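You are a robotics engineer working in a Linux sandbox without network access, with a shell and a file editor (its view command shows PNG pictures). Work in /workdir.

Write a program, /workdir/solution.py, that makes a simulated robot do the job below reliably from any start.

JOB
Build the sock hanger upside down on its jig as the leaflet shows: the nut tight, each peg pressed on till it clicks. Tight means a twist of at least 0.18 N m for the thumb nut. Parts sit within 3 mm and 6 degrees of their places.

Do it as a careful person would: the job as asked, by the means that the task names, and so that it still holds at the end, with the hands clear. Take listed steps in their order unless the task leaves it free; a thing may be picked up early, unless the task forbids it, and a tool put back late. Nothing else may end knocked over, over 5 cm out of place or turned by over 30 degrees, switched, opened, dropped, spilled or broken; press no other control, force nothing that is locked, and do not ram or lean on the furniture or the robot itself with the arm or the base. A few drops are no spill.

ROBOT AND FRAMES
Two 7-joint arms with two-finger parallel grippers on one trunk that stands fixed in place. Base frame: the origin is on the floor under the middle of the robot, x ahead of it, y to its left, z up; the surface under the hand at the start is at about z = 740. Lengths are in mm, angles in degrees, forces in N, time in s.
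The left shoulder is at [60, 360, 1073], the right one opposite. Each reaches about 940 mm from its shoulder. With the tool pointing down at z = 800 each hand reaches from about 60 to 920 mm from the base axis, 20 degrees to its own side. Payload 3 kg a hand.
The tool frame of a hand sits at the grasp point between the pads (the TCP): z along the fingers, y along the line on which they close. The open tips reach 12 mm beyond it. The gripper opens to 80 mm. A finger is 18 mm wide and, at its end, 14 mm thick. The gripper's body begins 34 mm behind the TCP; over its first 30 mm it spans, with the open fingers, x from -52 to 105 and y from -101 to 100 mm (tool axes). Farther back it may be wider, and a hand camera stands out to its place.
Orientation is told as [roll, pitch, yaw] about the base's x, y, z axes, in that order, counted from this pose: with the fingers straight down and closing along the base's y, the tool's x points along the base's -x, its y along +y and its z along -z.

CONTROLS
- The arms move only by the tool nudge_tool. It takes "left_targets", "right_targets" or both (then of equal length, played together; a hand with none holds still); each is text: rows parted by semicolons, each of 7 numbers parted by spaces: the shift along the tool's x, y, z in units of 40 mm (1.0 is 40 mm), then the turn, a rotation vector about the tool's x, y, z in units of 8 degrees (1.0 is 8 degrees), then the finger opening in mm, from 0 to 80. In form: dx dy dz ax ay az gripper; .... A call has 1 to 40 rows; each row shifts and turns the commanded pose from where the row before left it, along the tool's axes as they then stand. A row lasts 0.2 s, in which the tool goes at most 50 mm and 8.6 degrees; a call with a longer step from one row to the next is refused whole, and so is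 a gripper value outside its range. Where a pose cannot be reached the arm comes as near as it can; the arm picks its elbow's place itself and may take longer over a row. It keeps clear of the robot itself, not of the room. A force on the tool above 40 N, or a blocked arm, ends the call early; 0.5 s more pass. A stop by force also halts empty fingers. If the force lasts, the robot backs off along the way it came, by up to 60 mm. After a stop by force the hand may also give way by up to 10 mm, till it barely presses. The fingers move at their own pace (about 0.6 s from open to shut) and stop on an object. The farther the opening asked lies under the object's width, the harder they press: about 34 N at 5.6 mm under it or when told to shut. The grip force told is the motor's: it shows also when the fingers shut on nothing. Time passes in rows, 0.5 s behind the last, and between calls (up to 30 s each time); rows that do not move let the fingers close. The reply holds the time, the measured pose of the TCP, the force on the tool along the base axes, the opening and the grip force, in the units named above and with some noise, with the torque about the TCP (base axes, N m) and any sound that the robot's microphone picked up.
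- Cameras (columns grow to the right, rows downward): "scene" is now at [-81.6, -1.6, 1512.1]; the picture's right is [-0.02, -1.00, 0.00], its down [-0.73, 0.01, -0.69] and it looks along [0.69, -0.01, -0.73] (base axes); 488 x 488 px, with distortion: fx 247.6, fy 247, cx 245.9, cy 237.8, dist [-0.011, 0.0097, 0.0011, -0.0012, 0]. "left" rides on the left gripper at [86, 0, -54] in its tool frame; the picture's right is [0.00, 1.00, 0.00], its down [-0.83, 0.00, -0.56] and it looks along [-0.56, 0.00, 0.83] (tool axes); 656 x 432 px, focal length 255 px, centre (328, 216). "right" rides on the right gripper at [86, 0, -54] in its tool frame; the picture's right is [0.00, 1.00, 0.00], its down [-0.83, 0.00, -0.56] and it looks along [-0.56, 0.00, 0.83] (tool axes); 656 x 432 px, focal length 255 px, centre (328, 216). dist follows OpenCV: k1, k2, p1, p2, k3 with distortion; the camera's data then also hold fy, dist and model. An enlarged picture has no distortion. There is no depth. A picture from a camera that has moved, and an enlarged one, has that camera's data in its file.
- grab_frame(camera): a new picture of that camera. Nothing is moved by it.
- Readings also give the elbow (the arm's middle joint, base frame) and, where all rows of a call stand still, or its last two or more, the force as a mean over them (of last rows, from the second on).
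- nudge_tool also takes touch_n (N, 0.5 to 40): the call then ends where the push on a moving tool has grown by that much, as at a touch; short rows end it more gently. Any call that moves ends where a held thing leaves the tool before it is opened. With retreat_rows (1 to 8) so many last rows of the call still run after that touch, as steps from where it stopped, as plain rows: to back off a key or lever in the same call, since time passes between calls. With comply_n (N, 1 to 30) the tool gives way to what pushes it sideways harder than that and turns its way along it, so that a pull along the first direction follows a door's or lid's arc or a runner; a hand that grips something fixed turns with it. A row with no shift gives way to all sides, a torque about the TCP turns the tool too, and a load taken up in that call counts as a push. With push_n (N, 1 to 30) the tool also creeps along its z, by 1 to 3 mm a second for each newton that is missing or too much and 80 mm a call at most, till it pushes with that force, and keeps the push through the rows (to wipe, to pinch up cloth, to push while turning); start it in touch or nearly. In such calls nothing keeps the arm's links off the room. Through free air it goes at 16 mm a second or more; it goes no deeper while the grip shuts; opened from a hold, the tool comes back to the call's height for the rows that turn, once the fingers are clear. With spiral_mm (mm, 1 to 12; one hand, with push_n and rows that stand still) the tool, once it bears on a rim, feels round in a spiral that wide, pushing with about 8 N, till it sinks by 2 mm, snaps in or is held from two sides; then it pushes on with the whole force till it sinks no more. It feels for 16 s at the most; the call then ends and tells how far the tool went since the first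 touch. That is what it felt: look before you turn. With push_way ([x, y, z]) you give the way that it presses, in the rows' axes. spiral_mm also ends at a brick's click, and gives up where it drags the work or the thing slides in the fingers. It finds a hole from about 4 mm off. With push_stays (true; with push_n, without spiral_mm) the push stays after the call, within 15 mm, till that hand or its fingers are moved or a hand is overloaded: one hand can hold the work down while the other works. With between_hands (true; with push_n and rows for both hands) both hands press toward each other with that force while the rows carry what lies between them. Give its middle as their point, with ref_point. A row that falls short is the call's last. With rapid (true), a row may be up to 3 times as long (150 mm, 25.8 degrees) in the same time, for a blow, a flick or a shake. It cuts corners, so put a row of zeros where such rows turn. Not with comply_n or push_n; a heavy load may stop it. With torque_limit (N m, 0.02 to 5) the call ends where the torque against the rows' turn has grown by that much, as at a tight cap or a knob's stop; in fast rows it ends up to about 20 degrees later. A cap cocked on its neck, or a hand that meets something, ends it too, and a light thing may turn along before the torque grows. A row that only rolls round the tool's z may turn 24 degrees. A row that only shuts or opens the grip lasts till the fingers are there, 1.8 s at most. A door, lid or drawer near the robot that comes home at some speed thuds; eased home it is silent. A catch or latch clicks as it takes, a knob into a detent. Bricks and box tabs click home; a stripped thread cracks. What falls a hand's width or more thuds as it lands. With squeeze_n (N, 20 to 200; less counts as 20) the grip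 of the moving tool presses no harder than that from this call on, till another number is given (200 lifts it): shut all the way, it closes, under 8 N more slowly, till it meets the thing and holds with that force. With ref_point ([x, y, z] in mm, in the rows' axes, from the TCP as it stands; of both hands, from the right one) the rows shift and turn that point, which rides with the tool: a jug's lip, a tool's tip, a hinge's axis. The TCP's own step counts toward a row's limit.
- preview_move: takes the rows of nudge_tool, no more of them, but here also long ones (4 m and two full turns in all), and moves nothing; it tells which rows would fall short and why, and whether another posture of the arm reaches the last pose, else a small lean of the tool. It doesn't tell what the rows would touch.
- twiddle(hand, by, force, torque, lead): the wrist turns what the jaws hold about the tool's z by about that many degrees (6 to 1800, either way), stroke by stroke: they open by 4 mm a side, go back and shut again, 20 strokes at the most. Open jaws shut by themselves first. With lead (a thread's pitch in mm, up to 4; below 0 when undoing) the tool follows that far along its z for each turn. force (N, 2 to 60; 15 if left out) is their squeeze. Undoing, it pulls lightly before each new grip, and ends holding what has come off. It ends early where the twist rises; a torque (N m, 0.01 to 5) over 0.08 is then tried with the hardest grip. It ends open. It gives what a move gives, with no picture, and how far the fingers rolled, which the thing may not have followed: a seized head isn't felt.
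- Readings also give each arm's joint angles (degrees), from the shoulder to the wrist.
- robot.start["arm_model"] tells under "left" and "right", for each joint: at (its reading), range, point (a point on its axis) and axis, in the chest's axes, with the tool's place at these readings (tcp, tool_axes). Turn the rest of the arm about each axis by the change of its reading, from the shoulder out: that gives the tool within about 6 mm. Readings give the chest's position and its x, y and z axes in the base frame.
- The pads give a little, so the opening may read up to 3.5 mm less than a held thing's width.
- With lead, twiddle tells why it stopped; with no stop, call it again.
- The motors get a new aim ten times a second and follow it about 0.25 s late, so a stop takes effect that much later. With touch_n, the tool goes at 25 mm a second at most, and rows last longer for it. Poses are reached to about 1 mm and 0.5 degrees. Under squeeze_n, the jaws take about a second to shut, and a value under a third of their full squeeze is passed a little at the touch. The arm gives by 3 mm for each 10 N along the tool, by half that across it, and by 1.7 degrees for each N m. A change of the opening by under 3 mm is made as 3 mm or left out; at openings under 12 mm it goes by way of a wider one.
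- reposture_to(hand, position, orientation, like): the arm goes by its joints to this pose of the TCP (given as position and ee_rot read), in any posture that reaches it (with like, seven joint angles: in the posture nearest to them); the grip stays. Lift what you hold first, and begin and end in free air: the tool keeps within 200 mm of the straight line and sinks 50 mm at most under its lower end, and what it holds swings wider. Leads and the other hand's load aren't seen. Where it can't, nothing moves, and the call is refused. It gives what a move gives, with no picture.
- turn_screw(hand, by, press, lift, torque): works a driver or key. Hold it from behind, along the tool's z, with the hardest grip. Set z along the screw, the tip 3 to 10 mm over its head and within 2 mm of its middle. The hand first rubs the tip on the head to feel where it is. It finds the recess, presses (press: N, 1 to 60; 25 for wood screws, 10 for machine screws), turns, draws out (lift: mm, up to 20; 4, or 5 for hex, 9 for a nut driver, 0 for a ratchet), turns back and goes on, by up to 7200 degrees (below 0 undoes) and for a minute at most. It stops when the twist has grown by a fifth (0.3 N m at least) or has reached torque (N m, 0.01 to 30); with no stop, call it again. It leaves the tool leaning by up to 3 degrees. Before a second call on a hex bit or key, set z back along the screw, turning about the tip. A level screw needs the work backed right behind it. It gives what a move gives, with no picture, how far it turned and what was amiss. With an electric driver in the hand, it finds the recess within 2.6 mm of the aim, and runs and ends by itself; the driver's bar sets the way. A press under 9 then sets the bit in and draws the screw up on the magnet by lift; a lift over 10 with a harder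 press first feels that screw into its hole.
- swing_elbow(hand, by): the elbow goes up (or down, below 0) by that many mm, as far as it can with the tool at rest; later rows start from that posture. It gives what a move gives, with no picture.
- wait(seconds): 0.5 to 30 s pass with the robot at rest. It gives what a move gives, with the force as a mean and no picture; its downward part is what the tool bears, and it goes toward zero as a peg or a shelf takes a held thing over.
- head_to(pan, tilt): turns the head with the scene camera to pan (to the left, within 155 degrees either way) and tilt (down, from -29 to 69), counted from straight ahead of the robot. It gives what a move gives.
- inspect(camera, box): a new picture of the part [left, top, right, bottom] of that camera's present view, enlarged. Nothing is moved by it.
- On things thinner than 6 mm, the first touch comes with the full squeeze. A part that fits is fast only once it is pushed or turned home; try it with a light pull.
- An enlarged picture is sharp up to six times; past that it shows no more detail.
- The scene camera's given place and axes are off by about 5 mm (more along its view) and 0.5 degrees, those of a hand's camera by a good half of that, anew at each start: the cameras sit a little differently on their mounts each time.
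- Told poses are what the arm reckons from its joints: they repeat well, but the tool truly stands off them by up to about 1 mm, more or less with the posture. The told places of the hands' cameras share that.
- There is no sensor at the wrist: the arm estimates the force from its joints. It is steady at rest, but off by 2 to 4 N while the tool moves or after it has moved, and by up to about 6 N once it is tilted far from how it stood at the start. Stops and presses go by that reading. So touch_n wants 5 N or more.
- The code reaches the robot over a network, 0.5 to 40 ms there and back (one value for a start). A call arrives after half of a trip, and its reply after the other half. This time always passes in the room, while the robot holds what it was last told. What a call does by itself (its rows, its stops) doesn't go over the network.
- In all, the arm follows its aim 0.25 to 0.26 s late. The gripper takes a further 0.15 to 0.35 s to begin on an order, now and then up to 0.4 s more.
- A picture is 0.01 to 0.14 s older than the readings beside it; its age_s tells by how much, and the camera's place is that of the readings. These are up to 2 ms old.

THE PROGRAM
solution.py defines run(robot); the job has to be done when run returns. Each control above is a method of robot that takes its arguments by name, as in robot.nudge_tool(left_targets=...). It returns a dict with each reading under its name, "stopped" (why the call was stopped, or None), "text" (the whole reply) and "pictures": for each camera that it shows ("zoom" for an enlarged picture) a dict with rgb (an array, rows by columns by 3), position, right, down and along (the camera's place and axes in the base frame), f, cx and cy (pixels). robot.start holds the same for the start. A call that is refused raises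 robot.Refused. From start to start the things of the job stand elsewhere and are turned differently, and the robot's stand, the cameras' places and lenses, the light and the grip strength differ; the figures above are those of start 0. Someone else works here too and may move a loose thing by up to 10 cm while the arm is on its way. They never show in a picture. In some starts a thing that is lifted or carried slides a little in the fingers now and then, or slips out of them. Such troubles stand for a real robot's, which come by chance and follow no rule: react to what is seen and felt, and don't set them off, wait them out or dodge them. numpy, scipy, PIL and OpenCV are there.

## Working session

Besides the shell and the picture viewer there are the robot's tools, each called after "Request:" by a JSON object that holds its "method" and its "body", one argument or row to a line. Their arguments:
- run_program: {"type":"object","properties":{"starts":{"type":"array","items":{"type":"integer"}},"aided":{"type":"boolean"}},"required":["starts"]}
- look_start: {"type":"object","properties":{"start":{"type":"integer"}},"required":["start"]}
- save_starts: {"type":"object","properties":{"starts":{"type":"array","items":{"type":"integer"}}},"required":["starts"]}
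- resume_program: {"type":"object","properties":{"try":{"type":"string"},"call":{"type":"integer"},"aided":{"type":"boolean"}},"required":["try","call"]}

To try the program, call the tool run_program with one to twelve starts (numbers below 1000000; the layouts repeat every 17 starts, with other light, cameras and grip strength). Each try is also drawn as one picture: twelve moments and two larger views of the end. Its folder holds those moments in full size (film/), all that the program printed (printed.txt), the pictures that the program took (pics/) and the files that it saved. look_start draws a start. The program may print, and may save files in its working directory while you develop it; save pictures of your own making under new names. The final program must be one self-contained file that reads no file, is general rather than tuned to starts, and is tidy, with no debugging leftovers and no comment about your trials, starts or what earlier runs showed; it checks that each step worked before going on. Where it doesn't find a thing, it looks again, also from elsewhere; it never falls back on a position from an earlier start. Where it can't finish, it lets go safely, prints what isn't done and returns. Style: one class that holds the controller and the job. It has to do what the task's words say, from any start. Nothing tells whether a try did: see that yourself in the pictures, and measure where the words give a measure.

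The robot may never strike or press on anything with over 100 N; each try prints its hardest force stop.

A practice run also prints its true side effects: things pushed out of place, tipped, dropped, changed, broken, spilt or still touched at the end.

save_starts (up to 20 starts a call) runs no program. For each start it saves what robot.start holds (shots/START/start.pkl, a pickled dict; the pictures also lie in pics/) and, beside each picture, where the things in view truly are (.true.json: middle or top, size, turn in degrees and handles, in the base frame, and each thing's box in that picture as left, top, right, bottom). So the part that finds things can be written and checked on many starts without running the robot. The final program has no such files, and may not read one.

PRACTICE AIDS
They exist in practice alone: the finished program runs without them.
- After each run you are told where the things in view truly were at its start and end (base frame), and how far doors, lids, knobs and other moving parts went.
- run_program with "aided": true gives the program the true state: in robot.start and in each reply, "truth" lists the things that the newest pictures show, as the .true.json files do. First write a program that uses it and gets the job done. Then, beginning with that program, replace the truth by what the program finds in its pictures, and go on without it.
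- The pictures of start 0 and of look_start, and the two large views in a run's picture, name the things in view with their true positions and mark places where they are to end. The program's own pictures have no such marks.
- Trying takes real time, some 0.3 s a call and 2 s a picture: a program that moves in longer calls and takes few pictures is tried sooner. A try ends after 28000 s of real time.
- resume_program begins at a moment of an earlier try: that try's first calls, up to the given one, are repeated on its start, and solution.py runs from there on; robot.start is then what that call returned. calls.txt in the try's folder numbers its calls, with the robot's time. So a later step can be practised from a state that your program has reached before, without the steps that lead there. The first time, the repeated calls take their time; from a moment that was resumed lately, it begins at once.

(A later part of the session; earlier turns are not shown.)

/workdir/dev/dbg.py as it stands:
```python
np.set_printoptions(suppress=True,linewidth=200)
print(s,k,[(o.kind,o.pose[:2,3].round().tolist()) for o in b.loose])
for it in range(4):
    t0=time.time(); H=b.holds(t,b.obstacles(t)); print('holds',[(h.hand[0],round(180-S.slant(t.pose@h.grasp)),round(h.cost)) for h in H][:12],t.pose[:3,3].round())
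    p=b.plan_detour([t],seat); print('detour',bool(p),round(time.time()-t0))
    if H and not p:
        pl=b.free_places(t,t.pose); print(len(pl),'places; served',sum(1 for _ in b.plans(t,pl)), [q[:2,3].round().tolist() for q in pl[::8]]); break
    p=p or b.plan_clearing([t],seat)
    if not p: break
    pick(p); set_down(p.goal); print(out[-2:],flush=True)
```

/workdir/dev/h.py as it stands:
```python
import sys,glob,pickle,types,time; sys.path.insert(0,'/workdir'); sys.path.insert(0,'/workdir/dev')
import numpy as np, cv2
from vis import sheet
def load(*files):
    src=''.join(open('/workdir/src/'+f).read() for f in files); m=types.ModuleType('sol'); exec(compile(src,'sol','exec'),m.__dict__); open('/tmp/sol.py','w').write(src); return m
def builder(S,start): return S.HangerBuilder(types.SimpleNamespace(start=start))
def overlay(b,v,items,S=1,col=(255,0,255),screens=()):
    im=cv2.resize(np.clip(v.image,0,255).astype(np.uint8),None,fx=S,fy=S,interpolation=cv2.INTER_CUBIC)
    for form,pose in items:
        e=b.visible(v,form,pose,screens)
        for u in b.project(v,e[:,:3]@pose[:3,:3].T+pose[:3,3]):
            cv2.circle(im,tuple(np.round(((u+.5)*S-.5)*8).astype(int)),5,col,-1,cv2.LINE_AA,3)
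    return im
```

Request:
{"method": "run_program", "body": {
  "starts": [2040,3113,4202,5309,6126,7420,8511,9209,10417,20421,31500,42507]
}}

```text
start 2040: the program ran to its end; ended at 956 s after 548 calls; force stops 0; side effects: none; picture: runs/041_start2040/film.png
truly, at the start (base frame, mm): hanger arm middle [607.0, 252.0, 749.0], turned -80.0 degrees; hanger arm middle [699.0, 127.0, 749.0], turned -76.0 degrees; hanger arm middle [746.0, 263.0, 749.0], turned -90.0 degrees; hanger arm middle [803.0, 126.0, 749.0], turned -82.0 degrees; clamp disc middle [881.0, 286.0, 746.0], turned -101.0 degrees; yellow hanger peg middle [765.0, -262.0, 779.0], turned -117.0 degrees; blue hanger peg middle [777.0, -335.0, 779.0], turned -117.0 degrees; yellow hanger peg middle [724.0, -342.0, 779.0], turned -117.0 degrees; blue hanger peg middle [805.0, -282.0, 779.0], turned -117.0 degrees; yellow hanger peg middle [750.0, -389.0, 779.0], turned -117.0 degrees; blue hanger peg middle [752.0, -288.0, 779.0], turned -117.0 degrees; yellow hanger peg middle [791.0, -308.0, 779.0], turned -117.0 degrees; blue hanger peg middle [711.0, -369.0, 779.0], turned -117.0 degrees; thumb nut middle [895.0, 129.0, 746.0], turned -77.0 degrees; red hanger peg middle [738.0, -315.0, 779.0], turned -117.0 degrees; hanger hub middle [775.0, -20.0, 806.0], turned -90.0 degrees
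truly, at the end (base frame, mm): hanger arm middle [774.0, -90.0, 825.0], turned -91.0 degrees; hanger arm middle [844.0, -21.0, 825.0], turned 0.0 degrees; hanger arm middle [773.0, 48.0, 825.0], turned 92.0 degrees; hanger arm middle [705.0, -21.0, 825.0], turned 179.0 degrees; clamp disc middle [774.0, -21.0, 832.0], turned -143.0 degrees; yellow hanger peg middle [774.0, -95.0, 855.0], turned -90.0 degrees; blue hanger peg middle [772.0, 97.0, 855.0], turned -88.0 degrees; yellow hanger peg middle [849.0, -21.0, 855.0], turned 0.0 degrees; blue hanger peg middle [656.0, -20.0, 855.0], turned 180.0 degrees; yellow hanger peg middle [773.0, 53.0, 856.0], turned 92.0 degrees; blue hanger peg middle [773.0, -139.0, 856.0], turned -91.0 degrees; yellow hanger peg middle [700.0, -21.0, 855.0], turned 179.0 degrees; blue hanger peg middle [893.0, -21.0, 855.0], turned 179.0 degrees; thumb nut middle [775.0, -21.0, 844.0], turned -112.0 degrees; red hanger peg middle [775.0, -21.0, 881.0], turned -90.0 degrees
Trouble: the fingers did not get hold of the arm
The hanger is built.

start 3113: the program ran to its end; ended at 984 s after 544 calls; force stops 0; side effects: none; picture: runs/041_start3113/film.png
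truly, at the start (base frame, mm): hanger arm middle [629.0, 241.0, 749.0], turned -95.0 degrees; hanger arm middle [688.0, 176.0, 749.0], turned -75.0 degrees; hanger arm middle [740.0, 248.0, 749.0], turned -85.0 degrees; hanger arm middle [828.0, 224.0, 749.0], turned -91.0 degrees; clamp disc middle [818.0, 332.0, 746.0], turned -99.0 degrees; yellow hanger peg middle [650.0, -230.0, 779.0], turned -65.0 degrees; blue hanger peg middle [716.0, -265.0, 779.0], turned -65.0 degrees; yellow hanger peg middle [689.0, -311.0, 779.0], turned -65.0 degrees; blue hanger peg middle [690.0, -211.0, 779.0], turned -65.0 degrees; yellow hanger peg middle [742.0, -319.0, 779.0], turned -65.0 degrees; blue hanger peg middle [663.0, -257.0, 779.0], turned -65.0 degrees; yellow hanger peg middle [703.0, -238.0, 779.0], turned -65.0 degrees; blue hanger peg middle [702.0, -338.0, 779.0], turned -65.0 degrees; thumb nut middle [841.0, 118.0, 746.0], turned -110.0 degrees; red hanger peg middle [676.0, -284.0, 779.0], turned -65.0 degrees; peg board middle [696.0, -274.0, 749.0], turned -65.0 degrees
truly, at the end (base frame, mm): hanger arm middle [775.0, -90.0, 825.0], turned -90.0 degrees; hanger arm middle [706.0, -20.0, 825.0], turned 180.0 degrees; hanger arm middle [844.0, -21.0, 825.0], turned 0.0 degrees; hanger arm middle [776.0, 48.0, 825.0], turned 90.0 degrees; clamp disc middle [775.0, -21.0, 832.0], turned -128.0 degrees; yellow hanger peg middle [776.0, 53.0, 855.0], turned 89.0 degrees; blue hanger peg middle [892.0, -21.0, 855.0], turned -180.0 degrees; yellow hanger peg middle [849.0, -21.0, 855.0], turned -179.0 degrees; blue hanger peg middle [775.0, -139.0, 855.0], turned 90.0 degrees; yellow hanger peg middle [775.0, -95.0, 855.0], turned 91.0 degrees; blue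 hanger peg middle [776.0, 97.0, 855.0], turned -90.0 degrees; yellow hanger peg middle [701.0, -20.0, 855.0], turned 0.0 degrees; blue hanger peg middle [917.0, -170.0, 746.0], turned 20.0 degrees; thumb nut middle [775.0, -21.0, 844.0], turned -62.0 degrees; red hanger peg middle [775.0, -21.0, 881.0], turned -90.0 degrees; peg board middle [696.0, -275.0, 749.0], turned -65.0 degrees
Trouble: the blue peg slipped out of the fingers
Trouble: no way was found to take the blue peg
Trouble: no way was found to take the blue peg
Trouble: no way was found to take the blue peg
Trouble: no way was found to take the blue peg
Trouble: no way was found to take the blue peg
Trouble: no way was found to take the blue peg
Trouble: no way was found to take the blue peg
Trouble: no way was found to take the blue peg
Stopped: no way was found to take the blue peg
Not done: 1 blue peg to fit

start 4202: the program ran to its end; ended at 945 s after 542 calls; force stops 0; side effects: none; picture: runs/041_start4202/film.png
truly, at the start (base frame, mm): hanger arm middle [596.0, 201.0, 749.0], turned -88.0 degrees; hanger arm middle [690.0, 219.0, 749.0], turned -112.0 degrees; hanger arm middle [756.0, 215.0, 749.0], turned -91.0 degrees; hanger arm middle [818.0, 247.0, 749.0], turned -88.0 degrees; clamp disc middle [884.0, 309.0, 746.0], turned -68.0 degrees; yellow hanger peg middle [715.0, -245.0, 779.0], turned -58.0 degrees; blue hanger peg middle [784.0, -273.0, 779.0], turned -58.0 degrees; yellow hanger peg middle [763.0, -322.0, 779.0], turned -58.0 degrees; blue hanger peg middle [753.0, -222.0, 779.0], turned -58.0 degrees; yellow hanger peg middle [816.0, -324.0, 779.0], turned -58.0 degrees; blue hanger peg middle [731.0, -271.0, 779.0], turned -58.0 degrees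; yellow hanger peg middle [769.0, -248.0, 779.0], turned -58.0 degrees; blue hanger peg middle [778.0, -347.0, 779.0], turned -58.0 degrees; thumb nut middle [902.0, 101.0, 746.0], turned -112.0 degrees; red hanger peg middle [747.0, -296.0, 779.0], turned -58.0 degrees; hanger hub middle [775.0, -20.0, 806.0], turned -90.0 degrees
truly, at the end (base frame, mm): hanger arm middle [776.0, -90.0, 825.0], turned -89.0 degrees; hanger arm middle [774.0, 47.0, 825.0], turned 91.0 degrees; hanger arm middle [844.0, -20.0, 825.0], turned 1.0 degrees; hanger arm middle [706.0, -21.0, 825.0], turned 180.0 degrees; clamp disc middle [775.0, -20.0, 832.0], turned -99.0 degrees; yellow hanger peg middle [701.0, -21.0, 855.0], turned 180.0 degrees; blue hanger peg middle [773.0, 97.0, 855.0], turned -88.0 degrees; yellow hanger peg middle [849.0, -20.0, 855.0], turned -178.0 degrees; blue hanger peg middle [776.0, -139.0, 855.0], turned 91.0 degrees; yellow hanger peg middle [776.0, -95.0, 855.0], turned 91.0 degrees; blue hanger peg middle [657.0, -21.0, 855.0], turned -1.0 degrees; yellow hanger peg middle [774.0, 53.0, 855.0], turned 90.0 degrees; blue hanger peg middle [893.0, -19.0, 855.0], turned 0.0 degrees; thumb nut middle [775.0, -21.0, 844.0], turned -163.0 degrees; red hanger peg middle [775.0, -21.0, 881.0], turned -86.0 degrees
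The hanger is built.

start 5309: the program ran to its end; ended at 1051 s after 596 calls; force stops 0; side effects: none; picture: runs/041_start5309/film.png
truly, at the start (base frame, mm): hanger arm middle [645.0, 235.0, 749.0], turned -108.0 degrees; hanger arm middle [713.0, 285.0, 749.0], turned -92.0 degrees; hanger arm middle [764.0, 236.0, 749.0], turned -96.0 degrees; hanger arm middle [816.0, 168.0, 749.0], turned -89.0 degrees; clamp disc middle [886.0, 267.0, 746.0], turned -96.0 degrees; yellow hanger peg middle [770.0, -261.0, 779.0], turned -93.0 degrees; blue hanger peg middle [811.0, -324.0, 779.0], turned -93.0 degrees; yellow hanger peg middle [765.0, -351.0, 779.0], turned -93.0 degrees; blue hanger peg middle [814.0, -264.0, 779.0], turned -93.0 degrees; yellow hanger peg middle [807.0, -383.0, 779.0], turned -93.0 degrees; blue hanger peg middle [768.0, -291.0, 779.0], turned -93.0 degrees; yellow hanger peg middle [812.0, -294.0, 779.0], turned -93.0 degrees; blue hanger peg middle [763.0, -381.0, 779.0], turned -93.0 degrees; thumb nut middle [912.0, 130.0, 746.0], turned -112.0 degrees; red hanger peg middle [767.0, -321.0, 779.0], turned -93.0 degrees; peg board middle [789.0, -322.0, 749.0], turned -93.0 degrees
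truly, at the end (base frame, mm): hanger arm middle [775.0, -88.0, 825.0], turned -90.0 degrees; hanger arm middle [774.0, 50.0, 825.0], turned 91.0 degrees; hanger arm middle [844.0, -20.0, 825.0], turned 0.0 degrees; hanger arm middle [706.0, -19.0, 825.0], turned 179.0 degrees; clamp disc middle [775.0, -20.0, 832.0], turned -127.0 degrees; yellow hanger peg middle [774.0, 55.0, 855.0], turned 91.0 degrees; blue hanger peg middle [893.0, -20.0, 855.0], turned -179.0 degrees; yellow hanger peg middle [849.0, -20.0, 855.0], turned -179.0 degrees; blue hanger peg middle [776.0, -138.0, 855.0], turned -90.0 degrees; yellow hanger peg middle [775.0, -94.0, 855.0], turned -90.0 degrees; blue hanger peg middle [773.0, 99.0, 855.0], turned -89.0 degrees; yellow hanger peg middle [701.0, -19.0, 855.0], turned 179.0 degrees; blue hanger peg middle [855.0, -244.0, 747.0], turned -92.0 degrees; thumb nut middle [775.0, -20.0, 844.0], turned -167.0 degrees; red hanger peg middle [775.0, -20.0, 881.0], turned -89.0 degrees
Trouble: the blue peg slipped out of the fingers
Trouble: no way was found to take the blue peg
Trouble: no way was found to take the blue peg
Trouble: no way was found to take the blue peg
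Trouble: no way was found to take the blue peg
Trouble: no way was found to take the blue peg
Trouble: no way was found to take the blue peg
Trouble: no way was found to take the blue peg
Trouble: no way was found to take the blue peg
Stopped: no way was found to take the blue peg
Not done: 1 blue peg to fit

start 6126: the program ran to its end; ended at 1002 s after 551 calls; force stops 0; side effects: none; picture: runs/041_start6126/film.png
truly, at the start (base frame, mm): hanger arm middle [629.0, 212.0, 749.0], turned -88.0 degrees; hanger arm middle [715.0, 179.0, 749.0], turned -85.0 degrees; hanger arm middle [755.0, 240.0, 749.0], turned -88.0 degrees; hanger arm middle [809.0, 153.0, 749.0], turned -94.0 degrees; clamp disc middle [845.0, 331.0, 746.0], turned -116.0 degrees; yellow hanger peg middle [787.0, -182.0, 779.0], turned -122.0 degrees; blue hanger peg middle [793.0, -256.0, 779.0], turned -122.0 degrees; yellow hanger peg middle [739.0, -259.0, 779.0], turned -122.0 degrees; blue hanger peg middle [824.0, -205.0, 779.0], turned -122.0 degrees; yellow hanger peg middle [761.0, -307.0, 779.0], turned -122.0 degrees; blue hanger peg middle [771.0, -208.0, 779.0], turned -122.0 degrees; yellow hanger peg middle [808.0, -231.0, 779.0], turned -122.0 degrees; blue hanger peg middle [724.0, -284.0, 779.0], turned -122.0 degrees; thumb nut middle [879.0, 121.0, 746.0], turned -60.0 degrees; red hanger peg middle [755.0, -233.0, 779.0], turned -122.0 degrees; hanger hub middle [775.0, -20.0, 806.0], turned -90.0 degrees
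truly, at the end (base frame, mm): hanger arm middle [774.0, -91.0, 825.0], turned -91.0 degrees; hanger arm middle [844.0, -21.0, 825.0], turned 1.0 degrees; hanger arm middle [776.0, 47.0, 825.0], turned 90.0 degrees; hanger arm middle [706.0, -20.0, 825.0], turned 178.0 degrees; clamp disc middle [776.0, -22.0, 832.0], turned -147.0 degrees; yellow hanger peg middle [774.0, -96.0, 855.0], turned -92.0 degrees; blue hanger peg middle [776.0, 96.0, 855.0], turned -90.0 degrees; yellow hanger peg middle [849.0, -21.0, 855.0], turned 1.0 degrees; blue hanger peg middle [657.0, -19.0, 855.0], turned 179.0 degrees; yellow hanger peg middle [776.0, 52.0, 855.0], turned 89.0 degrees; blue hanger peg middle [773.0, -139.0, 855.0], turned -91.0 degrees; yellow hanger peg middle [701.0, -20.0, 855.0], turned 178.0 degrees; blue hanger peg middle [893.0, -21.0, 855.0], turned 1.0 degrees; thumb nut middle [775.0, -22.0, 844.0], turned -87.0 degrees; red hanger peg middle [775.0, -22.0, 881.0], turned -90.0 degrees
Trouble: the red peg sits badly in the fingers
The hanger is built.

start 7420: the program ran to its end; ended at 916 s after 512 calls; force stops 1, the hardest at 40 N; side effects: none; picture: runs/041_start7420/film.png
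truly, at the start (base frame, mm): hanger arm middle [652.0, 173.0, 749.0], turned -71.0 degrees; hanger arm middle [712.0, 191.0, 749.0], turned -98.0 degrees; hanger arm middle [762.0, 217.0, 749.0], turned -94.0 degrees; hanger arm middle [825.0, 275.0, 749.0], turned -88.0 degrees; clamp disc middle [768.0, 332.0, 746.0], turned -77.0 degrees; yellow hanger peg middle [605.0, -160.0, 779.0], turned -87.0 degrees; blue hanger peg middle [652.0, -218.0, 779.0], turned -87.0 degrees; yellow hanger peg middle [610.0, -250.0, 779.0], turned -87.0 degrees; blue hanger peg middle [649.0, -158.0, 779.0], turned -87.0 degrees; yellow hanger peg middle [655.0, -278.0, 779.0], turned -87.0 degrees; blue hanger peg middle [607.0, -190.0, 779.0], turned -87.0 degrees; yellow hanger peg middle [651.0, -188.0, 779.0], turned -87.0 degrees; blue hanger peg middle [611.0, -280.0, 779.0], turned -87.0 degrees; thumb nut middle [863.0, 173.0, 746.0], turned -71.0 degrees; red hanger peg middle [608.0, -220.0, 779.0], turned -87.0 degrees; peg board middle [630.0, -219.0, 749.0], turned -87.0 degrees
truly, at the end (base frame, mm): hanger arm middle [775.0, -91.0, 825.0], turned -90.0 degrees; hanger arm middle [844.0, -23.0, 825.0], turned 0.0 degrees; hanger arm middle [706.0, -23.0, 825.0], turned -179.0 degrees; hanger arm middle [775.0, 47.0, 825.0], turned 91.0 degrees; clamp disc middle [775.0, -22.0, 832.0], turned -105.0 degrees; yellow hanger peg middle [775.0, 52.0, 855.0], turned -88.0 degrees; blue hanger peg middle [775.0, -140.0, 855.0], turned -91.0 degrees; yellow hanger peg middle [849.0, -23.0, 855.0], turned 180.0 degrees; blue hanger peg middle [657.0, -23.0, 855.0], turned -179.0 degrees; yellow hanger peg middle [775.0, -96.0, 855.0], turned 89.0 degrees; blue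 hanger peg middle [774.0, 96.0, 855.0], turned -88.0 degrees; yellow hanger peg middle [701.0, -23.0, 855.0], turned -179.0 degrees; blue hanger peg middle [893.0, -23.0, 855.0], turned 180.0 degrees; thumb nut middle [775.0, -22.0, 844.0], turned -116.0 degrees; red hanger peg middle [775.0, -22.0, 881.0], turned -91.0 degrees; peg board middle [630.0, -218.0, 749.0], turned -87.0 degrees
The hanger is built.

start 8511: the program ran to its end; ended at 973 s after 526 calls; force stops 0; side effects: none; picture: runs/041_start8511/film.png
truly, at the start (base frame, mm): hanger arm middle [620.0, 220.0, 749.0], turned -64.0 degrees; hanger arm middle [679.0, 221.0, 749.0], turned -90.0 degrees; hanger arm middle [728.0, 173.0, 749.0], turned -104.0 degrees; hanger arm middle [801.0, 286.0, 749.0], turned -117.0 degrees; clamp disc middle [890.0, 292.0, 746.0], turned -73.0 degrees; yellow hanger peg middle [707.0, -288.0, 779.0], turned -87.0 degrees; blue hanger peg middle [753.0, -346.0, 779.0], turned -87.0 degrees; yellow hanger peg middle [711.0, -378.0, 779.0], turned -87.0 degrees; blue hanger peg middle [750.0, -286.0, 779.0], turned -87.0 degrees; yellow hanger peg middle [756.0, -405.0, 779.0], turned -87.0 degrees; blue hanger peg middle [708.0, -318.0, 779.0], turned -87.0 degrees; yellow hanger peg middle [752.0, -316.0, 779.0], turned -87.0 degrees; blue hanger peg middle [712.0, -408.0, 779.0], turned -87.0 degrees; thumb nut middle [805.0, 134.0, 746.0], turned -57.0 degrees; red hanger peg middle [709.0, -348.0, 779.0], turned -87.0 degrees; hanger hub middle [775.0, -20.0, 806.0], turned -90.0 degrees
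truly, at the end (base frame, mm): hanger arm middle [775.0, -89.0, 825.0], turned -90.0 degrees; hanger arm middle [844.0, -20.0, 825.0], turned 1.0 degrees; hanger arm middle [705.0, -20.0, 825.0], turned 180.0 degrees; hanger arm middle [775.0, 48.0, 825.0], turned 90.0 degrees; clamp disc middle [775.0, -20.0, 832.0], turned -104.0 degrees; yellow hanger peg middle [775.0, -95.0, 855.0], turned 91.0 degrees; blue hanger peg middle [775.0, 97.0, 855.0], turned -91.0 degrees; yellow hanger peg middle [775.0, 54.0, 855.0], turned -91.0 degrees; blue hanger peg middle [656.0, -20.0, 855.0], turned -180.0 degrees; yellow hanger peg middle [849.0, -20.0, 855.0], turned -178.0 degrees; blue hanger peg middle [775.0, -138.0, 855.0], turned -89.0 degrees; yellow hanger peg middle [700.0, -20.0, 855.0], turned 180.0 degrees; blue hanger peg middle [893.0, -19.0, 855.0], turned -179.0 degrees; thumb nut middle [775.0, -21.0, 844.0], turned -11.0 degrees; red hanger peg middle [775.0, -21.0, 881.0], turned 85.0 degrees; peg board middle [732.0, -347.0, 749.0], turned -87.0 degrees
Trouble: the blue peg slipped out of the fingers
The hanger is built.

start 9209: the program ran to its end; ended at 899 s after 518 calls; force stops 0; side effects: none; picture: runs/041_start9209/film.png
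truly, at the start (base frame, mm): hanger arm middle [626.0, 217.0, 749.0], turned -84.0 degrees; hanger arm middle [696.0, 267.0, 749.0], turned -79.0 degrees; hanger arm middle [745.0, 199.0, 749.0], turned -87.0 degrees; hanger arm middle [792.0, 246.0, 749.0], turned -79.0 degrees; clamp disc middle [860.0, 324.0, 746.0], turned -99.0 degrees; yellow hanger peg middle [718.0, -228.0, 779.0], turned -81.0 degrees; blue hanger peg middle [771.0, -280.0, 779.0], turned -81.0 degrees; yellow hanger peg middle [733.0, -317.0, 779.0], turned -81.0 degrees; blue hanger peg middle [761.0, -221.0, 779.0], turned -81.0 degrees; yellow hanger peg middle [781.0, -339.0, 779.0], turned -81.0 degrees; blue hanger peg middle [723.0, -257.0, 779.0], turned -81.0 degrees; yellow hanger peg middle [766.0, -250.0, 779.0], turned -81.0 degrees; blue hanger peg middle [738.0, -346.0, 779.0], turned -81.0 degrees; thumb nut middle [909.0, 208.0, 746.0], turned -86.0 degrees; red hanger peg middle [728.0, -287.0, 779.0], turned -81.0 degrees; hanger hub middle [775.0, -20.0, 806.0], turned -90.0 degrees
truly, at the end (base frame, mm): hanger arm middle [773.0, -90.0, 825.0], turned -91.0 degrees; hanger arm middle [775.0, 48.0, 825.0], turned 90.0 degrees; hanger arm middle [844.0, -21.0, 825.0], turned 0.0 degrees; hanger arm middle [706.0, -18.0, 825.0], turned 177.0 degrees; clamp disc middle [775.0, -21.0, 832.0], turned -133.0 degrees; yellow hanger peg middle [700.0, -17.0, 855.0], turned 176.0 degrees; blue hanger peg middle [775.0, 97.0, 855.0], turned -89.0 degrees; yellow hanger peg middle [849.0, -21.0, 855.0], turned 0.0 degrees; blue hanger peg middle [773.0, -139.0, 856.0], turned -90.0 degrees; yellow hanger peg middle [775.0, 53.0, 855.0], turned 89.0 degrees; blue hanger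 peg middle [656.0, -15.0, 855.0], turned -4.0 degrees; yellow hanger peg middle [773.0, -95.0, 855.0], turned -88.0 degrees; blue hanger peg middle [892.0, -21.0, 855.0], turned -180.0 degrees; thumb nut middle [775.0, -21.0, 844.0], turned -106.0 degrees; red hanger peg middle [775.0, -21.0, 881.0], turned -79.0 degrees
The hanger is built.

start 10417: the program ran to its end; ended at 943 s after 531 calls; force stops 0; side effects: none; picture: runs/041_start10417/film.png
truly, at the start (base frame, mm): hanger arm middle [645.0, 238.0, 749.0], turned -102.0 degrees; hanger arm middle [699.0, 213.0, 749.0], turned -96.0 degrees; hanger arm middle [753.0, 147.0, 749.0], turned -106.0 degrees; hanger arm middle [821.0, 160.0, 749.0], turned -94.0 degrees; clamp disc middle [837.0, 295.0, 746.0], turned -54.0 degrees; yellow hanger peg middle [702.0, -198.0, 779.0], turned -94.0 degrees; blue hanger peg middle [743.0, -261.0, 779.0], turned -94.0 degrees; yellow hanger peg middle [697.0, -288.0, 779.0], turned -94.0 degrees; blue hanger peg middle [746.0, -201.0, 779.0], turned -94.0 degrees; yellow hanger peg middle [739.0, -321.0, 779.0], turned -94.0 degrees; blue hanger peg middle [700.0, -228.0, 779.0], turned -94.0 degrees; yellow hanger peg middle [744.0, -231.0, 779.0], turned -94.0 degrees; blue hanger peg middle [695.0, -318.0, 779.0], turned -94.0 degrees; thumb nut middle [879.0, 76.0, 746.0], turned -101.0 degrees; red hanger peg middle [699.0, -258.0, 779.0], turned -94.0 degrees; hanger hub middle [775.0, -20.0, 806.0], turned -90.0 degrees
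truly, at the end (base frame, mm): hanger arm middle [776.0, -89.0, 825.0], turned -89.0 degrees; hanger arm middle [844.0, -20.0, 825.0], turned 0.0 degrees; hanger arm middle [775.0, 49.0, 825.0], turned 90.0 degrees; hanger arm middle [706.0, -20.0, 825.0], turned 180.0 degrees; clamp disc middle [775.0, -21.0, 832.0], turned -81.0 degrees; yellow hanger peg middle [701.0, -20.0, 855.0], turned 179.0 degrees; blue hanger peg middle [775.0, 98.0, 855.0], turned -93.0 degrees; yellow hanger peg middle [849.0, -20.0, 855.0], turned 0.0 degrees; blue hanger peg middle [776.0, -139.0, 855.0], turned -90.0 degrees; yellow hanger peg middle [775.0, 54.0, 855.0], turned 89.0 degrees; blue hanger peg middle [657.0, -19.0, 855.0], turned 179.0 degrees; yellow hanger peg middle [776.0, -94.0, 855.0], turned -90.0 degrees; blue hanger peg middle [893.0, -20.0, 855.0], turned -180.0 degrees; thumb nut middle [775.0, -20.0, 844.0], turned -151.0 degrees; red hanger peg middle [775.0, -20.0, 881.0], turned -90.0 degrees
Trouble: the arm is not where it was seen
The hanger is built.

start 20421: the program ran to its end; ended at 924 s after 521 calls; force stops 1, the hardest at 40 N; side effects: none; picture: runs/041_start20421/film.png
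truly, at the start (base frame, mm): hanger arm middle [591.0, 186.0, 749.0], turned -80.0 degrees; hanger arm middle [669.0, 144.0, 749.0], turned -109.0 degrees; hanger arm middle [744.0, 221.0, 749.0], turned -95.0 degrees; hanger arm middle [827.0, 179.0, 749.0], turned -95.0 degrees; clamp disc middle [939.0, 282.0, 746.0], turned -58.0 degrees; yellow hanger peg middle [685.0, -259.0, 779.0], turned -95.0 degrees; blue hanger peg middle [724.0, -322.0, 779.0], turned -95.0 degrees; yellow hanger peg middle [678.0, -348.0, 779.0], turned -95.0 degrees; blue hanger peg middle [729.0, -262.0, 779.0], turned -95.0 degrees; yellow hanger peg middle [719.0, -382.0, 779.0], turned -95.0 degrees; blue hanger peg middle [683.0, -288.0, 779.0], turned -95.0 degrees; yellow hanger peg middle [727.0, -292.0, 779.0], turned -95.0 degrees; blue hanger peg middle [675.0, -378.0, 779.0], turned -95.0 degrees; thumb nut middle [882.0, 117.0, 746.0], turned -69.0 degrees; red hanger peg middle [680.0, -318.0, 779.0], turned -95.0 degrees; hanger hub middle [775.0, -20.0, 806.0], turned -90.0 degrees
truly, at the end (base frame, mm): hanger arm middle [776.0, -90.0, 825.0], turned -89.0 degrees; hanger arm middle [706.0, -21.0, 825.0], turned -180.0 degrees; hanger arm middle [775.0, 48.0, 825.0], turned 91.0 degrees; hanger arm middle [844.0, -20.0, 825.0], turned 0.0 degrees; clamp disc middle [775.0, -20.0, 832.0], turned -57.0 degrees; yellow hanger peg middle [701.0, -21.0, 855.0], turned -180.0 degrees; blue hanger peg middle [774.0, 98.0, 855.0], turned -89.0 degrees; yellow hanger peg middle [849.0, -20.0, 855.0], turned -179.0 degrees; blue hanger peg middle [776.0, -139.0, 855.0], turned -89.0 degrees; yellow hanger peg middle [775.0, 54.0, 855.0], turned 91.0 degrees; blue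 hanger peg middle [657.0, -21.0, 855.0], turned 179.0 degrees; yellow hanger peg middle [776.0, -95.0, 855.0], turned -89.0 degrees; blue hanger peg middle [893.0, -20.0, 855.0], turned -180.0 degrees; thumb nut middle [775.0, -20.0, 844.0], turned -125.0 degrees; red hanger peg middle [775.0, -20.0, 881.0], turned -90.0 degrees; peg board middle [702.0, -320.0, 749.0], turned -95.0 degrees
The hanger is built.

start 31500: the program ran to its end; ended at 996 s after 568 calls; force stops 0; side effects: none; picture: runs/041_start31500/film.png
truly, at the start (base frame, mm): hanger arm middle [639.0, 142.0, 749.0], turned -62.0 degrees; hanger arm middle [709.0, 244.0, 749.0], turned -99.0 degrees; hanger arm middle [769.0, 232.0, 749.0], turned -90.0 degrees; hanger arm middle [822.0, 235.0, 749.0], turned -93.0 degrees; clamp disc middle [936.0, 257.0, 746.0], turned -95.0 degrees; yellow hanger peg middle [717.0, -252.0, 779.0], turned -104.0 degrees; blue hanger peg middle [745.0, -321.0, 779.0], turned -104.0 degrees; yellow hanger peg middle [695.0, -340.0, 779.0], turned -104.0 degrees; blue hanger peg middle [760.0, -263.0, 779.0], turned -104.0 degrees; yellow hanger peg middle [731.0, -379.0, 779.0], turned -104.0 degrees; blue hanger peg middle [710.0, -281.0, 779.0], turned -104.0 degrees; yellow hanger peg middle [753.0, -292.0, 779.0], turned -104.0 degrees; blue hanger peg middle [688.0, -369.0, 779.0], turned -104.0 degrees; thumb nut middle [870.0, 190.0, 746.0], turned -111.0 degrees; red hanger peg middle [703.0, -310.0, 779.0], turned -104.0 degrees; hanger hub middle [775.0, -20.0, 806.0], turned -90.0 degrees
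truly, at the end (base frame, mm): hanger arm middle [776.0, -89.0, 825.0], turned -89.0 degrees; hanger arm middle [776.0, 49.0, 825.0], turned 90.0 degrees; hanger arm middle [845.0, -20.0, 825.0], turned 1.0 degrees; hanger arm middle [706.0, -20.0, 825.0], turned 180.0 degrees; clamp disc middle [776.0, -20.0, 832.0], turned -133.0 degrees; yellow hanger peg middle [776.0, 54.0, 855.0], turned 90.0 degrees; blue hanger peg middle [776.0, 98.0, 855.0], turned -90.0 degrees; yellow hanger peg middle [850.0, -20.0, 855.0], turned 0.0 degrees; blue hanger peg middle [657.0, -19.0, 855.0], turned 179.0 degrees; yellow hanger peg middle [777.0, -94.0, 855.0], turned -88.0 degrees; blue hanger peg middle [778.0, -138.0, 855.0], turned -88.0 degrees; yellow hanger peg middle [701.0, -20.0, 855.0], turned -179.0 degrees; blue hanger peg middle [894.0, -19.0, 855.0], turned -178.0 degrees; thumb nut middle [775.0, -20.0, 844.0], turned -168.0 degrees; red hanger peg middle [775.0, -20.0, 881.0], turned -91.0 degrees; peg board middle [722.0, -315.0, 749.0], turned -104.0 degrees
Trouble: the arm is not where it was seen
Trouble: the yellow peg slipped out of the fingers
Trouble: the yellow peg cannot be brought to its seat as it is held
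The hanger is built.

start 42507: the program ran to its end; ended at 1017 s after 560 calls; force stops 0; side effects: none; picture: runs/041_start42507/film.png
truly, at the start (base frame, mm): hanger arm middle [621.0, 212.0, 749.0], turned -60.0 degrees; hanger arm middle [699.0, 127.0, 749.0], turned -101.0 degrees; hanger arm middle [744.0, 179.0, 749.0], turned -91.0 degrees; hanger arm middle [815.0, 247.0, 749.0], turned -71.0 degrees; clamp disc middle [915.0, 260.0, 746.0], turned -64.0 degrees; yellow hanger peg middle [703.0, -276.0, 779.0], turned -99.0 degrees; blue hanger peg middle [736.0, -343.0, 779.0], turned -99.0 degrees; yellow hanger peg middle [688.0, -365.0, 779.0], turned -99.0 degrees; blue hanger peg middle [746.0, -283.0, 779.0], turned -99.0 degrees; yellow hanger peg middle [727.0, -402.0, 779.0], turned -99.0 degrees; blue hanger peg middle [698.0, -306.0, 779.0], turned -99.0 degrees; yellow hanger peg middle [741.0, -313.0, 779.0], turned -99.0 degrees; blue hanger peg middle [683.0, -395.0, 779.0], turned -99.0 degrees; thumb nut middle [848.0, 98.0, 746.0], turned -89.0 degrees; red hanger peg middle [693.0, -335.0, 779.0], turned -99.0 degrees; hanger hub middle [775.0, -20.0, 806.0], turned -90.0 degrees
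truly, at the end (base frame, mm): hanger arm middle [774.0, -90.0, 825.0], turned -90.0 degrees; hanger arm middle [706.0, -20.0, 825.0], turned 179.0 degrees; hanger arm middle [843.0, -21.0, 825.0], turned 0.0 degrees; hanger arm middle [775.0, 48.0, 825.0], turned 90.0 degrees; clamp disc middle [774.0, -21.0, 832.0], turned -78.0 degrees; yellow hanger peg middle [774.0, -95.0, 855.0], turned -89.0 degrees; blue hanger peg middle [775.0, 97.0, 855.0], turned -92.0 degrees; yellow hanger peg middle [848.0, -21.0, 855.0], turned -180.0 degrees; blue hanger peg middle [656.0, -19.0, 855.0], turned 179.0 degrees; yellow hanger peg middle [775.0, 53.0, 855.0], turned 90.0 degrees; blue hanger peg middle [774.0, -139.0, 855.0], turned -90.0 degrees; yellow hanger peg middle [700.0, -20.0, 855.0], turned 179.0 degrees; thumb nut middle [775.0, -21.0, 844.0], turned -162.0 degrees; red hanger peg middle [775.0, -21.0, 881.0], turned -91.0 degrees; peg board middle [715.0, -339.0, 749.0], turned -100.0 degrees
The hanger is built.
```

```bash
cd /workdir/runs; ls 041_start3113 041_start3113/film | tr '\n' ' '; echo; cat ../dev/t_lie.py; grep -n "left the tool" 041_start3113/calls.txt 041_start5309/calls.txt | cut -c1-200; tail -3 041_start5309/calls.txt | cut -c1-200
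```

```text
041_start3113: calls.txt film film.png pics printed.txt solution.py  041_start3113/film: 00_0s.png 01_32s.png 02_70s.png 03_96s.png 04_130s.png 05_163s.png 06_225s.png 07_287s.png 08_503s.png 09_626s.png 10_864s.png 11_984s.png 
from t_plan import *
rng=np.random.default_rng(int(sys.argv[1]))
for n in range(int(sys.argv[2])):
    s=rng.integers(17); b=world(s); hub=b.hub
    for a in (270,90,0,180): b.built.append(NS(kind='arm',pose=hub.pose@turn('z',a)@at(69),parent=hub))
    b.built+= [NS(kind='disc',pose=hub.pose@at(z=10),parent=hub),NS(kind='nut',pose=hub.pose@at(z=22),parent=hub),NS(kind='red',pose=hub.pose@at(z=36),parent=hub)]
    pegs=[t for t in b.loose if t.kind in S.PEGS]; c=np.mean([t.pose[:2,3] for t in pegs],0)
    board=NS(kind='board',pose=at(*c,740)@turn('z',S.azimuth(pegs[0].pose[:2,0])))
    k=rng.integers(1,9); order=sorted(pegs,key=lambda t:S.PEGS.index(t.kind)); b.loose=[board]+order[k+1:]; me=order[k]
    for i in range(k-1):
        arm=b.built[2+i%4]; b.built.append(NS(kind='yellow',pose=arm.pose@at((5,49)[i//4],0,10),parent=arm))
    seat=b.built[2+(k-1)%4].pose@at((5,49)[(k-1)//4],0,10)
    form=b.shapes['red']
    while True:
        p=me.pose[:2,3]+rng.random()*0.6*(hub.pose[:2,3]-me.pose[:2,3])+rng.normal(0,30,2)
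        on=(abs(S.carry(S.inv(board.pose),[*p,0]))[:2]<(80,42)).all()
        rest=S.resting_poses('red')[1+(rng.random()<float(__import__("os").environ.get("EDGE",0.2)))][0]
        t=NS(kind=me.kind,pose=at(*p,750 if on else 740)@turn('z',rng.random()*360)@rest@at(z=-28))
        O=np.vstack([b.cloud(o) for o in b.built+b.loose if not(on and o is board)])
        if S.cKDTree(O).query(b.cloud(t))[0].min()>2 and not b.behind(b.cloud(t)-b.jig.pose[:3,3],np.array([0,0,5000.]),b.shapes['jig']).any(): break
    b.loose.append(t); out=[]; t0=time.time()
    def pick(p): b.forget(p.thing); b.held=p.thing; out.append('%s%d>%d:%.0f'%(p.hand[0].upper(),round(180-S.slant(p.thing.pose@p.grasp)),round(180-S.slant(p.goal@p.grasp)),p.cost))
    def set_down(pl): t=b.held; b.held=None; t.pose=pl; b.loose.append(t); out.append(('LAY' if S.fallen(pl) else 'STAND')+str(pl[:2,3].round()))
    def drag(p): p.thing.pose=at(*p.way)@p.thing.pose; out.append('%s%s%d/%.0f'%('DRAG' if p.pressed else 'RAKE',p.way[:2].round(),180-S.slant(p.start),p.cost))
    b.pick=pick; b.set_down=set_down; b.shift=drag; b.install=lambda *a:out.append('ok'); b.search=lambda k:[o for o in b.loose if o.kind==k and (o is t or not ONLY)]; ONLY=True
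    if len(sys.argv)>3:
        if n!=int(sys.argv[3]): continue
        exec(open("dbg.py").read()); break
    try: b.fit_part(t.kind,hub,S.inv(hub.pose)@seat)
    except RuntimeError as e: out.append(str(e))
    print(s,k,p.round(),'board' if on else '','%.0fs'%(time.time()-t0),*out,flush=True)
594 1049.0 s nudge_tool
595 1049.7 s nudge_tool
596 1050.8 s nudge_tool
```

View /workdir/runs/041_start5309/film.png

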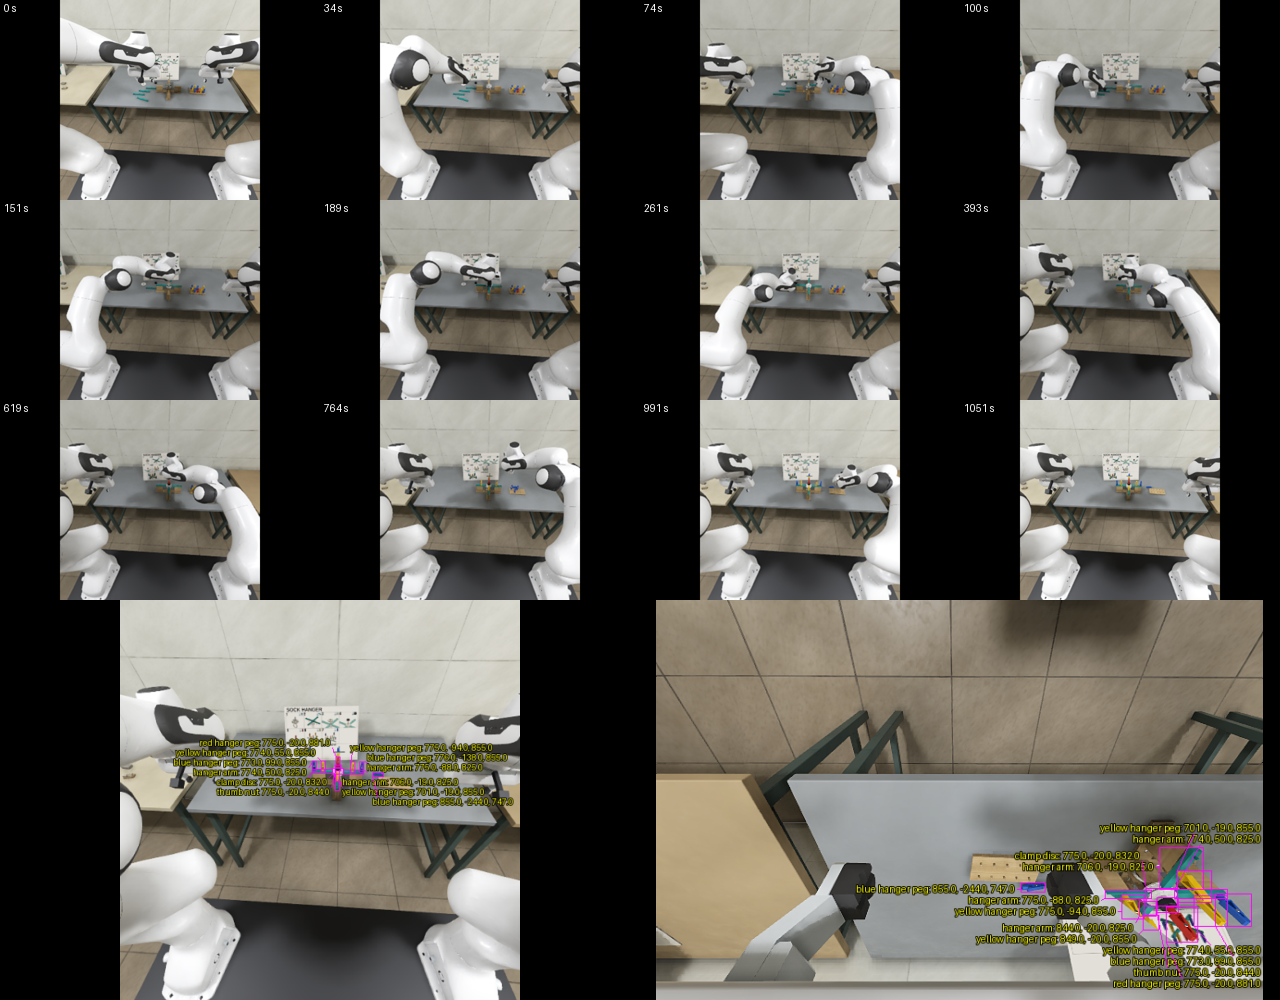

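```bash
cd /workdir/runs; ls 041_start3113/pics/*.png | tail -4; ls 041_start5309/pics/*.png | tail -4; cat ../dev/t_plan.py | head -30; python3 - <<'EOF'
import glob,cv2,numpy as np
rows=[]
for r in ('041_start3113','041_start5309'):
    f=sorted(glob.glob('/workdir/runs/%s/pics/*.png'%r),key=lambda p:int(p.split('/')[-1].split('_')[0]))[-2:]
    rows.append(np.hstack([cv2.resize(cv2.imread(p),(560,369)) for p in f]))
cv2.imwrite('/tmp/two.png',np.vstack(rows))
EOF
```

```text
041_start3113/pics/583_right.png
041_start3113/pics/586_right.png
041_start3113/pics/589_right.png
041_start3113/pics/590_zoom.png
041_start5309/pics/637_right.png
041_start5309/pics/638_zoom.png
041_start5309/pics/641_right.png
041_start5309/pics/642_zoom.png
from h import *
import json
S=load('a_head.py','b_motion.py','c_camera.py','d_find.py','e_plan.py','f_job.py'); NS=types.SimpleNamespace; at,turn=S.at,S.turn
K={'hanger arm':'arm','clamp disc':'disc','thumb nut':'nut','red hanger peg':'red','yellow hanger peg':'yellow','blue hanger peg':'blue'}
def world(s):
    b=builder(S,pickle.load(open(f'/workdir/shots/{s}/start.pkl','rb'))); th={}
    for f in glob.glob(f'/workdir/shots/{s}/pics/*.true.json'):
        d=json.load(open(f)); d=d if isinstance(d,list) else d['things']
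        for t in d: th[t['name'],tuple(t['centre'])]=t
    b.loose=[NS(kind=K[t['name']],pose=at(*t['centre'][:2],750.3 if 'peg' in t['name'] else 740)@turn('z',t['yaw'])) for t in th.values() if t['name'] in K]
    b.jig=NS(kind='jig',pose=at(775.2,-20.4,740),parent=None); b.hub=NS(kind='hub',pose=at(775.2,-20.4,815.5),parent=None); b.built=[b.jig,b.hub]
    return b
if __name__=='__main__':
  for s in sys.argv[1:]:
    b=world(s); out=[]; t0=time.time()
    def pick(p):
        b.forget(p.thing); b.held=p.thing; out.append('%s%s%d/%.0f:%.0f'%(p.thing.kind[0],p.hand[0].upper(),round(180-S.slant(p.grasp)),p.grasp[0 if p.thing.kind=='arm' else 2,3],p.cost))
    def install(base,seat): t=b.held; b.held=None; t.pose=base.pose@seat; t.parent=base; b.built.append(t)
    def set_down(pl): t=b.held; b.held=None; t.pose=pl; b.loose.append(t); out.append('RELAY')
    b.pick=pick; b.install=install; b.set_down=set_down; b.park=lambda *h:None; b.calibrate=lambda h:True; b.prepare=lambda:None; b.search=lambda k:[t for t in b.loose if t.kind==k]
    def drag(p): p.thing.pose=at(*p.way)@p.thing.pose; out.append('%s%s%d/%.0f'%('DRAG' if p.pressed else 'RAKE',p.way[:2].round(),180-S.slant(p.start),p.cost))
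    b.shift=drag
    b.clamp=lambda:setattr(b.built[-1],'pose',b.hub.pose@at(z=22)); b.attempt=lambda f,*a:f(*a)
    try: b.build()
    except RuntimeError as e: out.append(str(e))
    print(s,'%.0fs'%(time.time()-t0),*out,flush=True)
```

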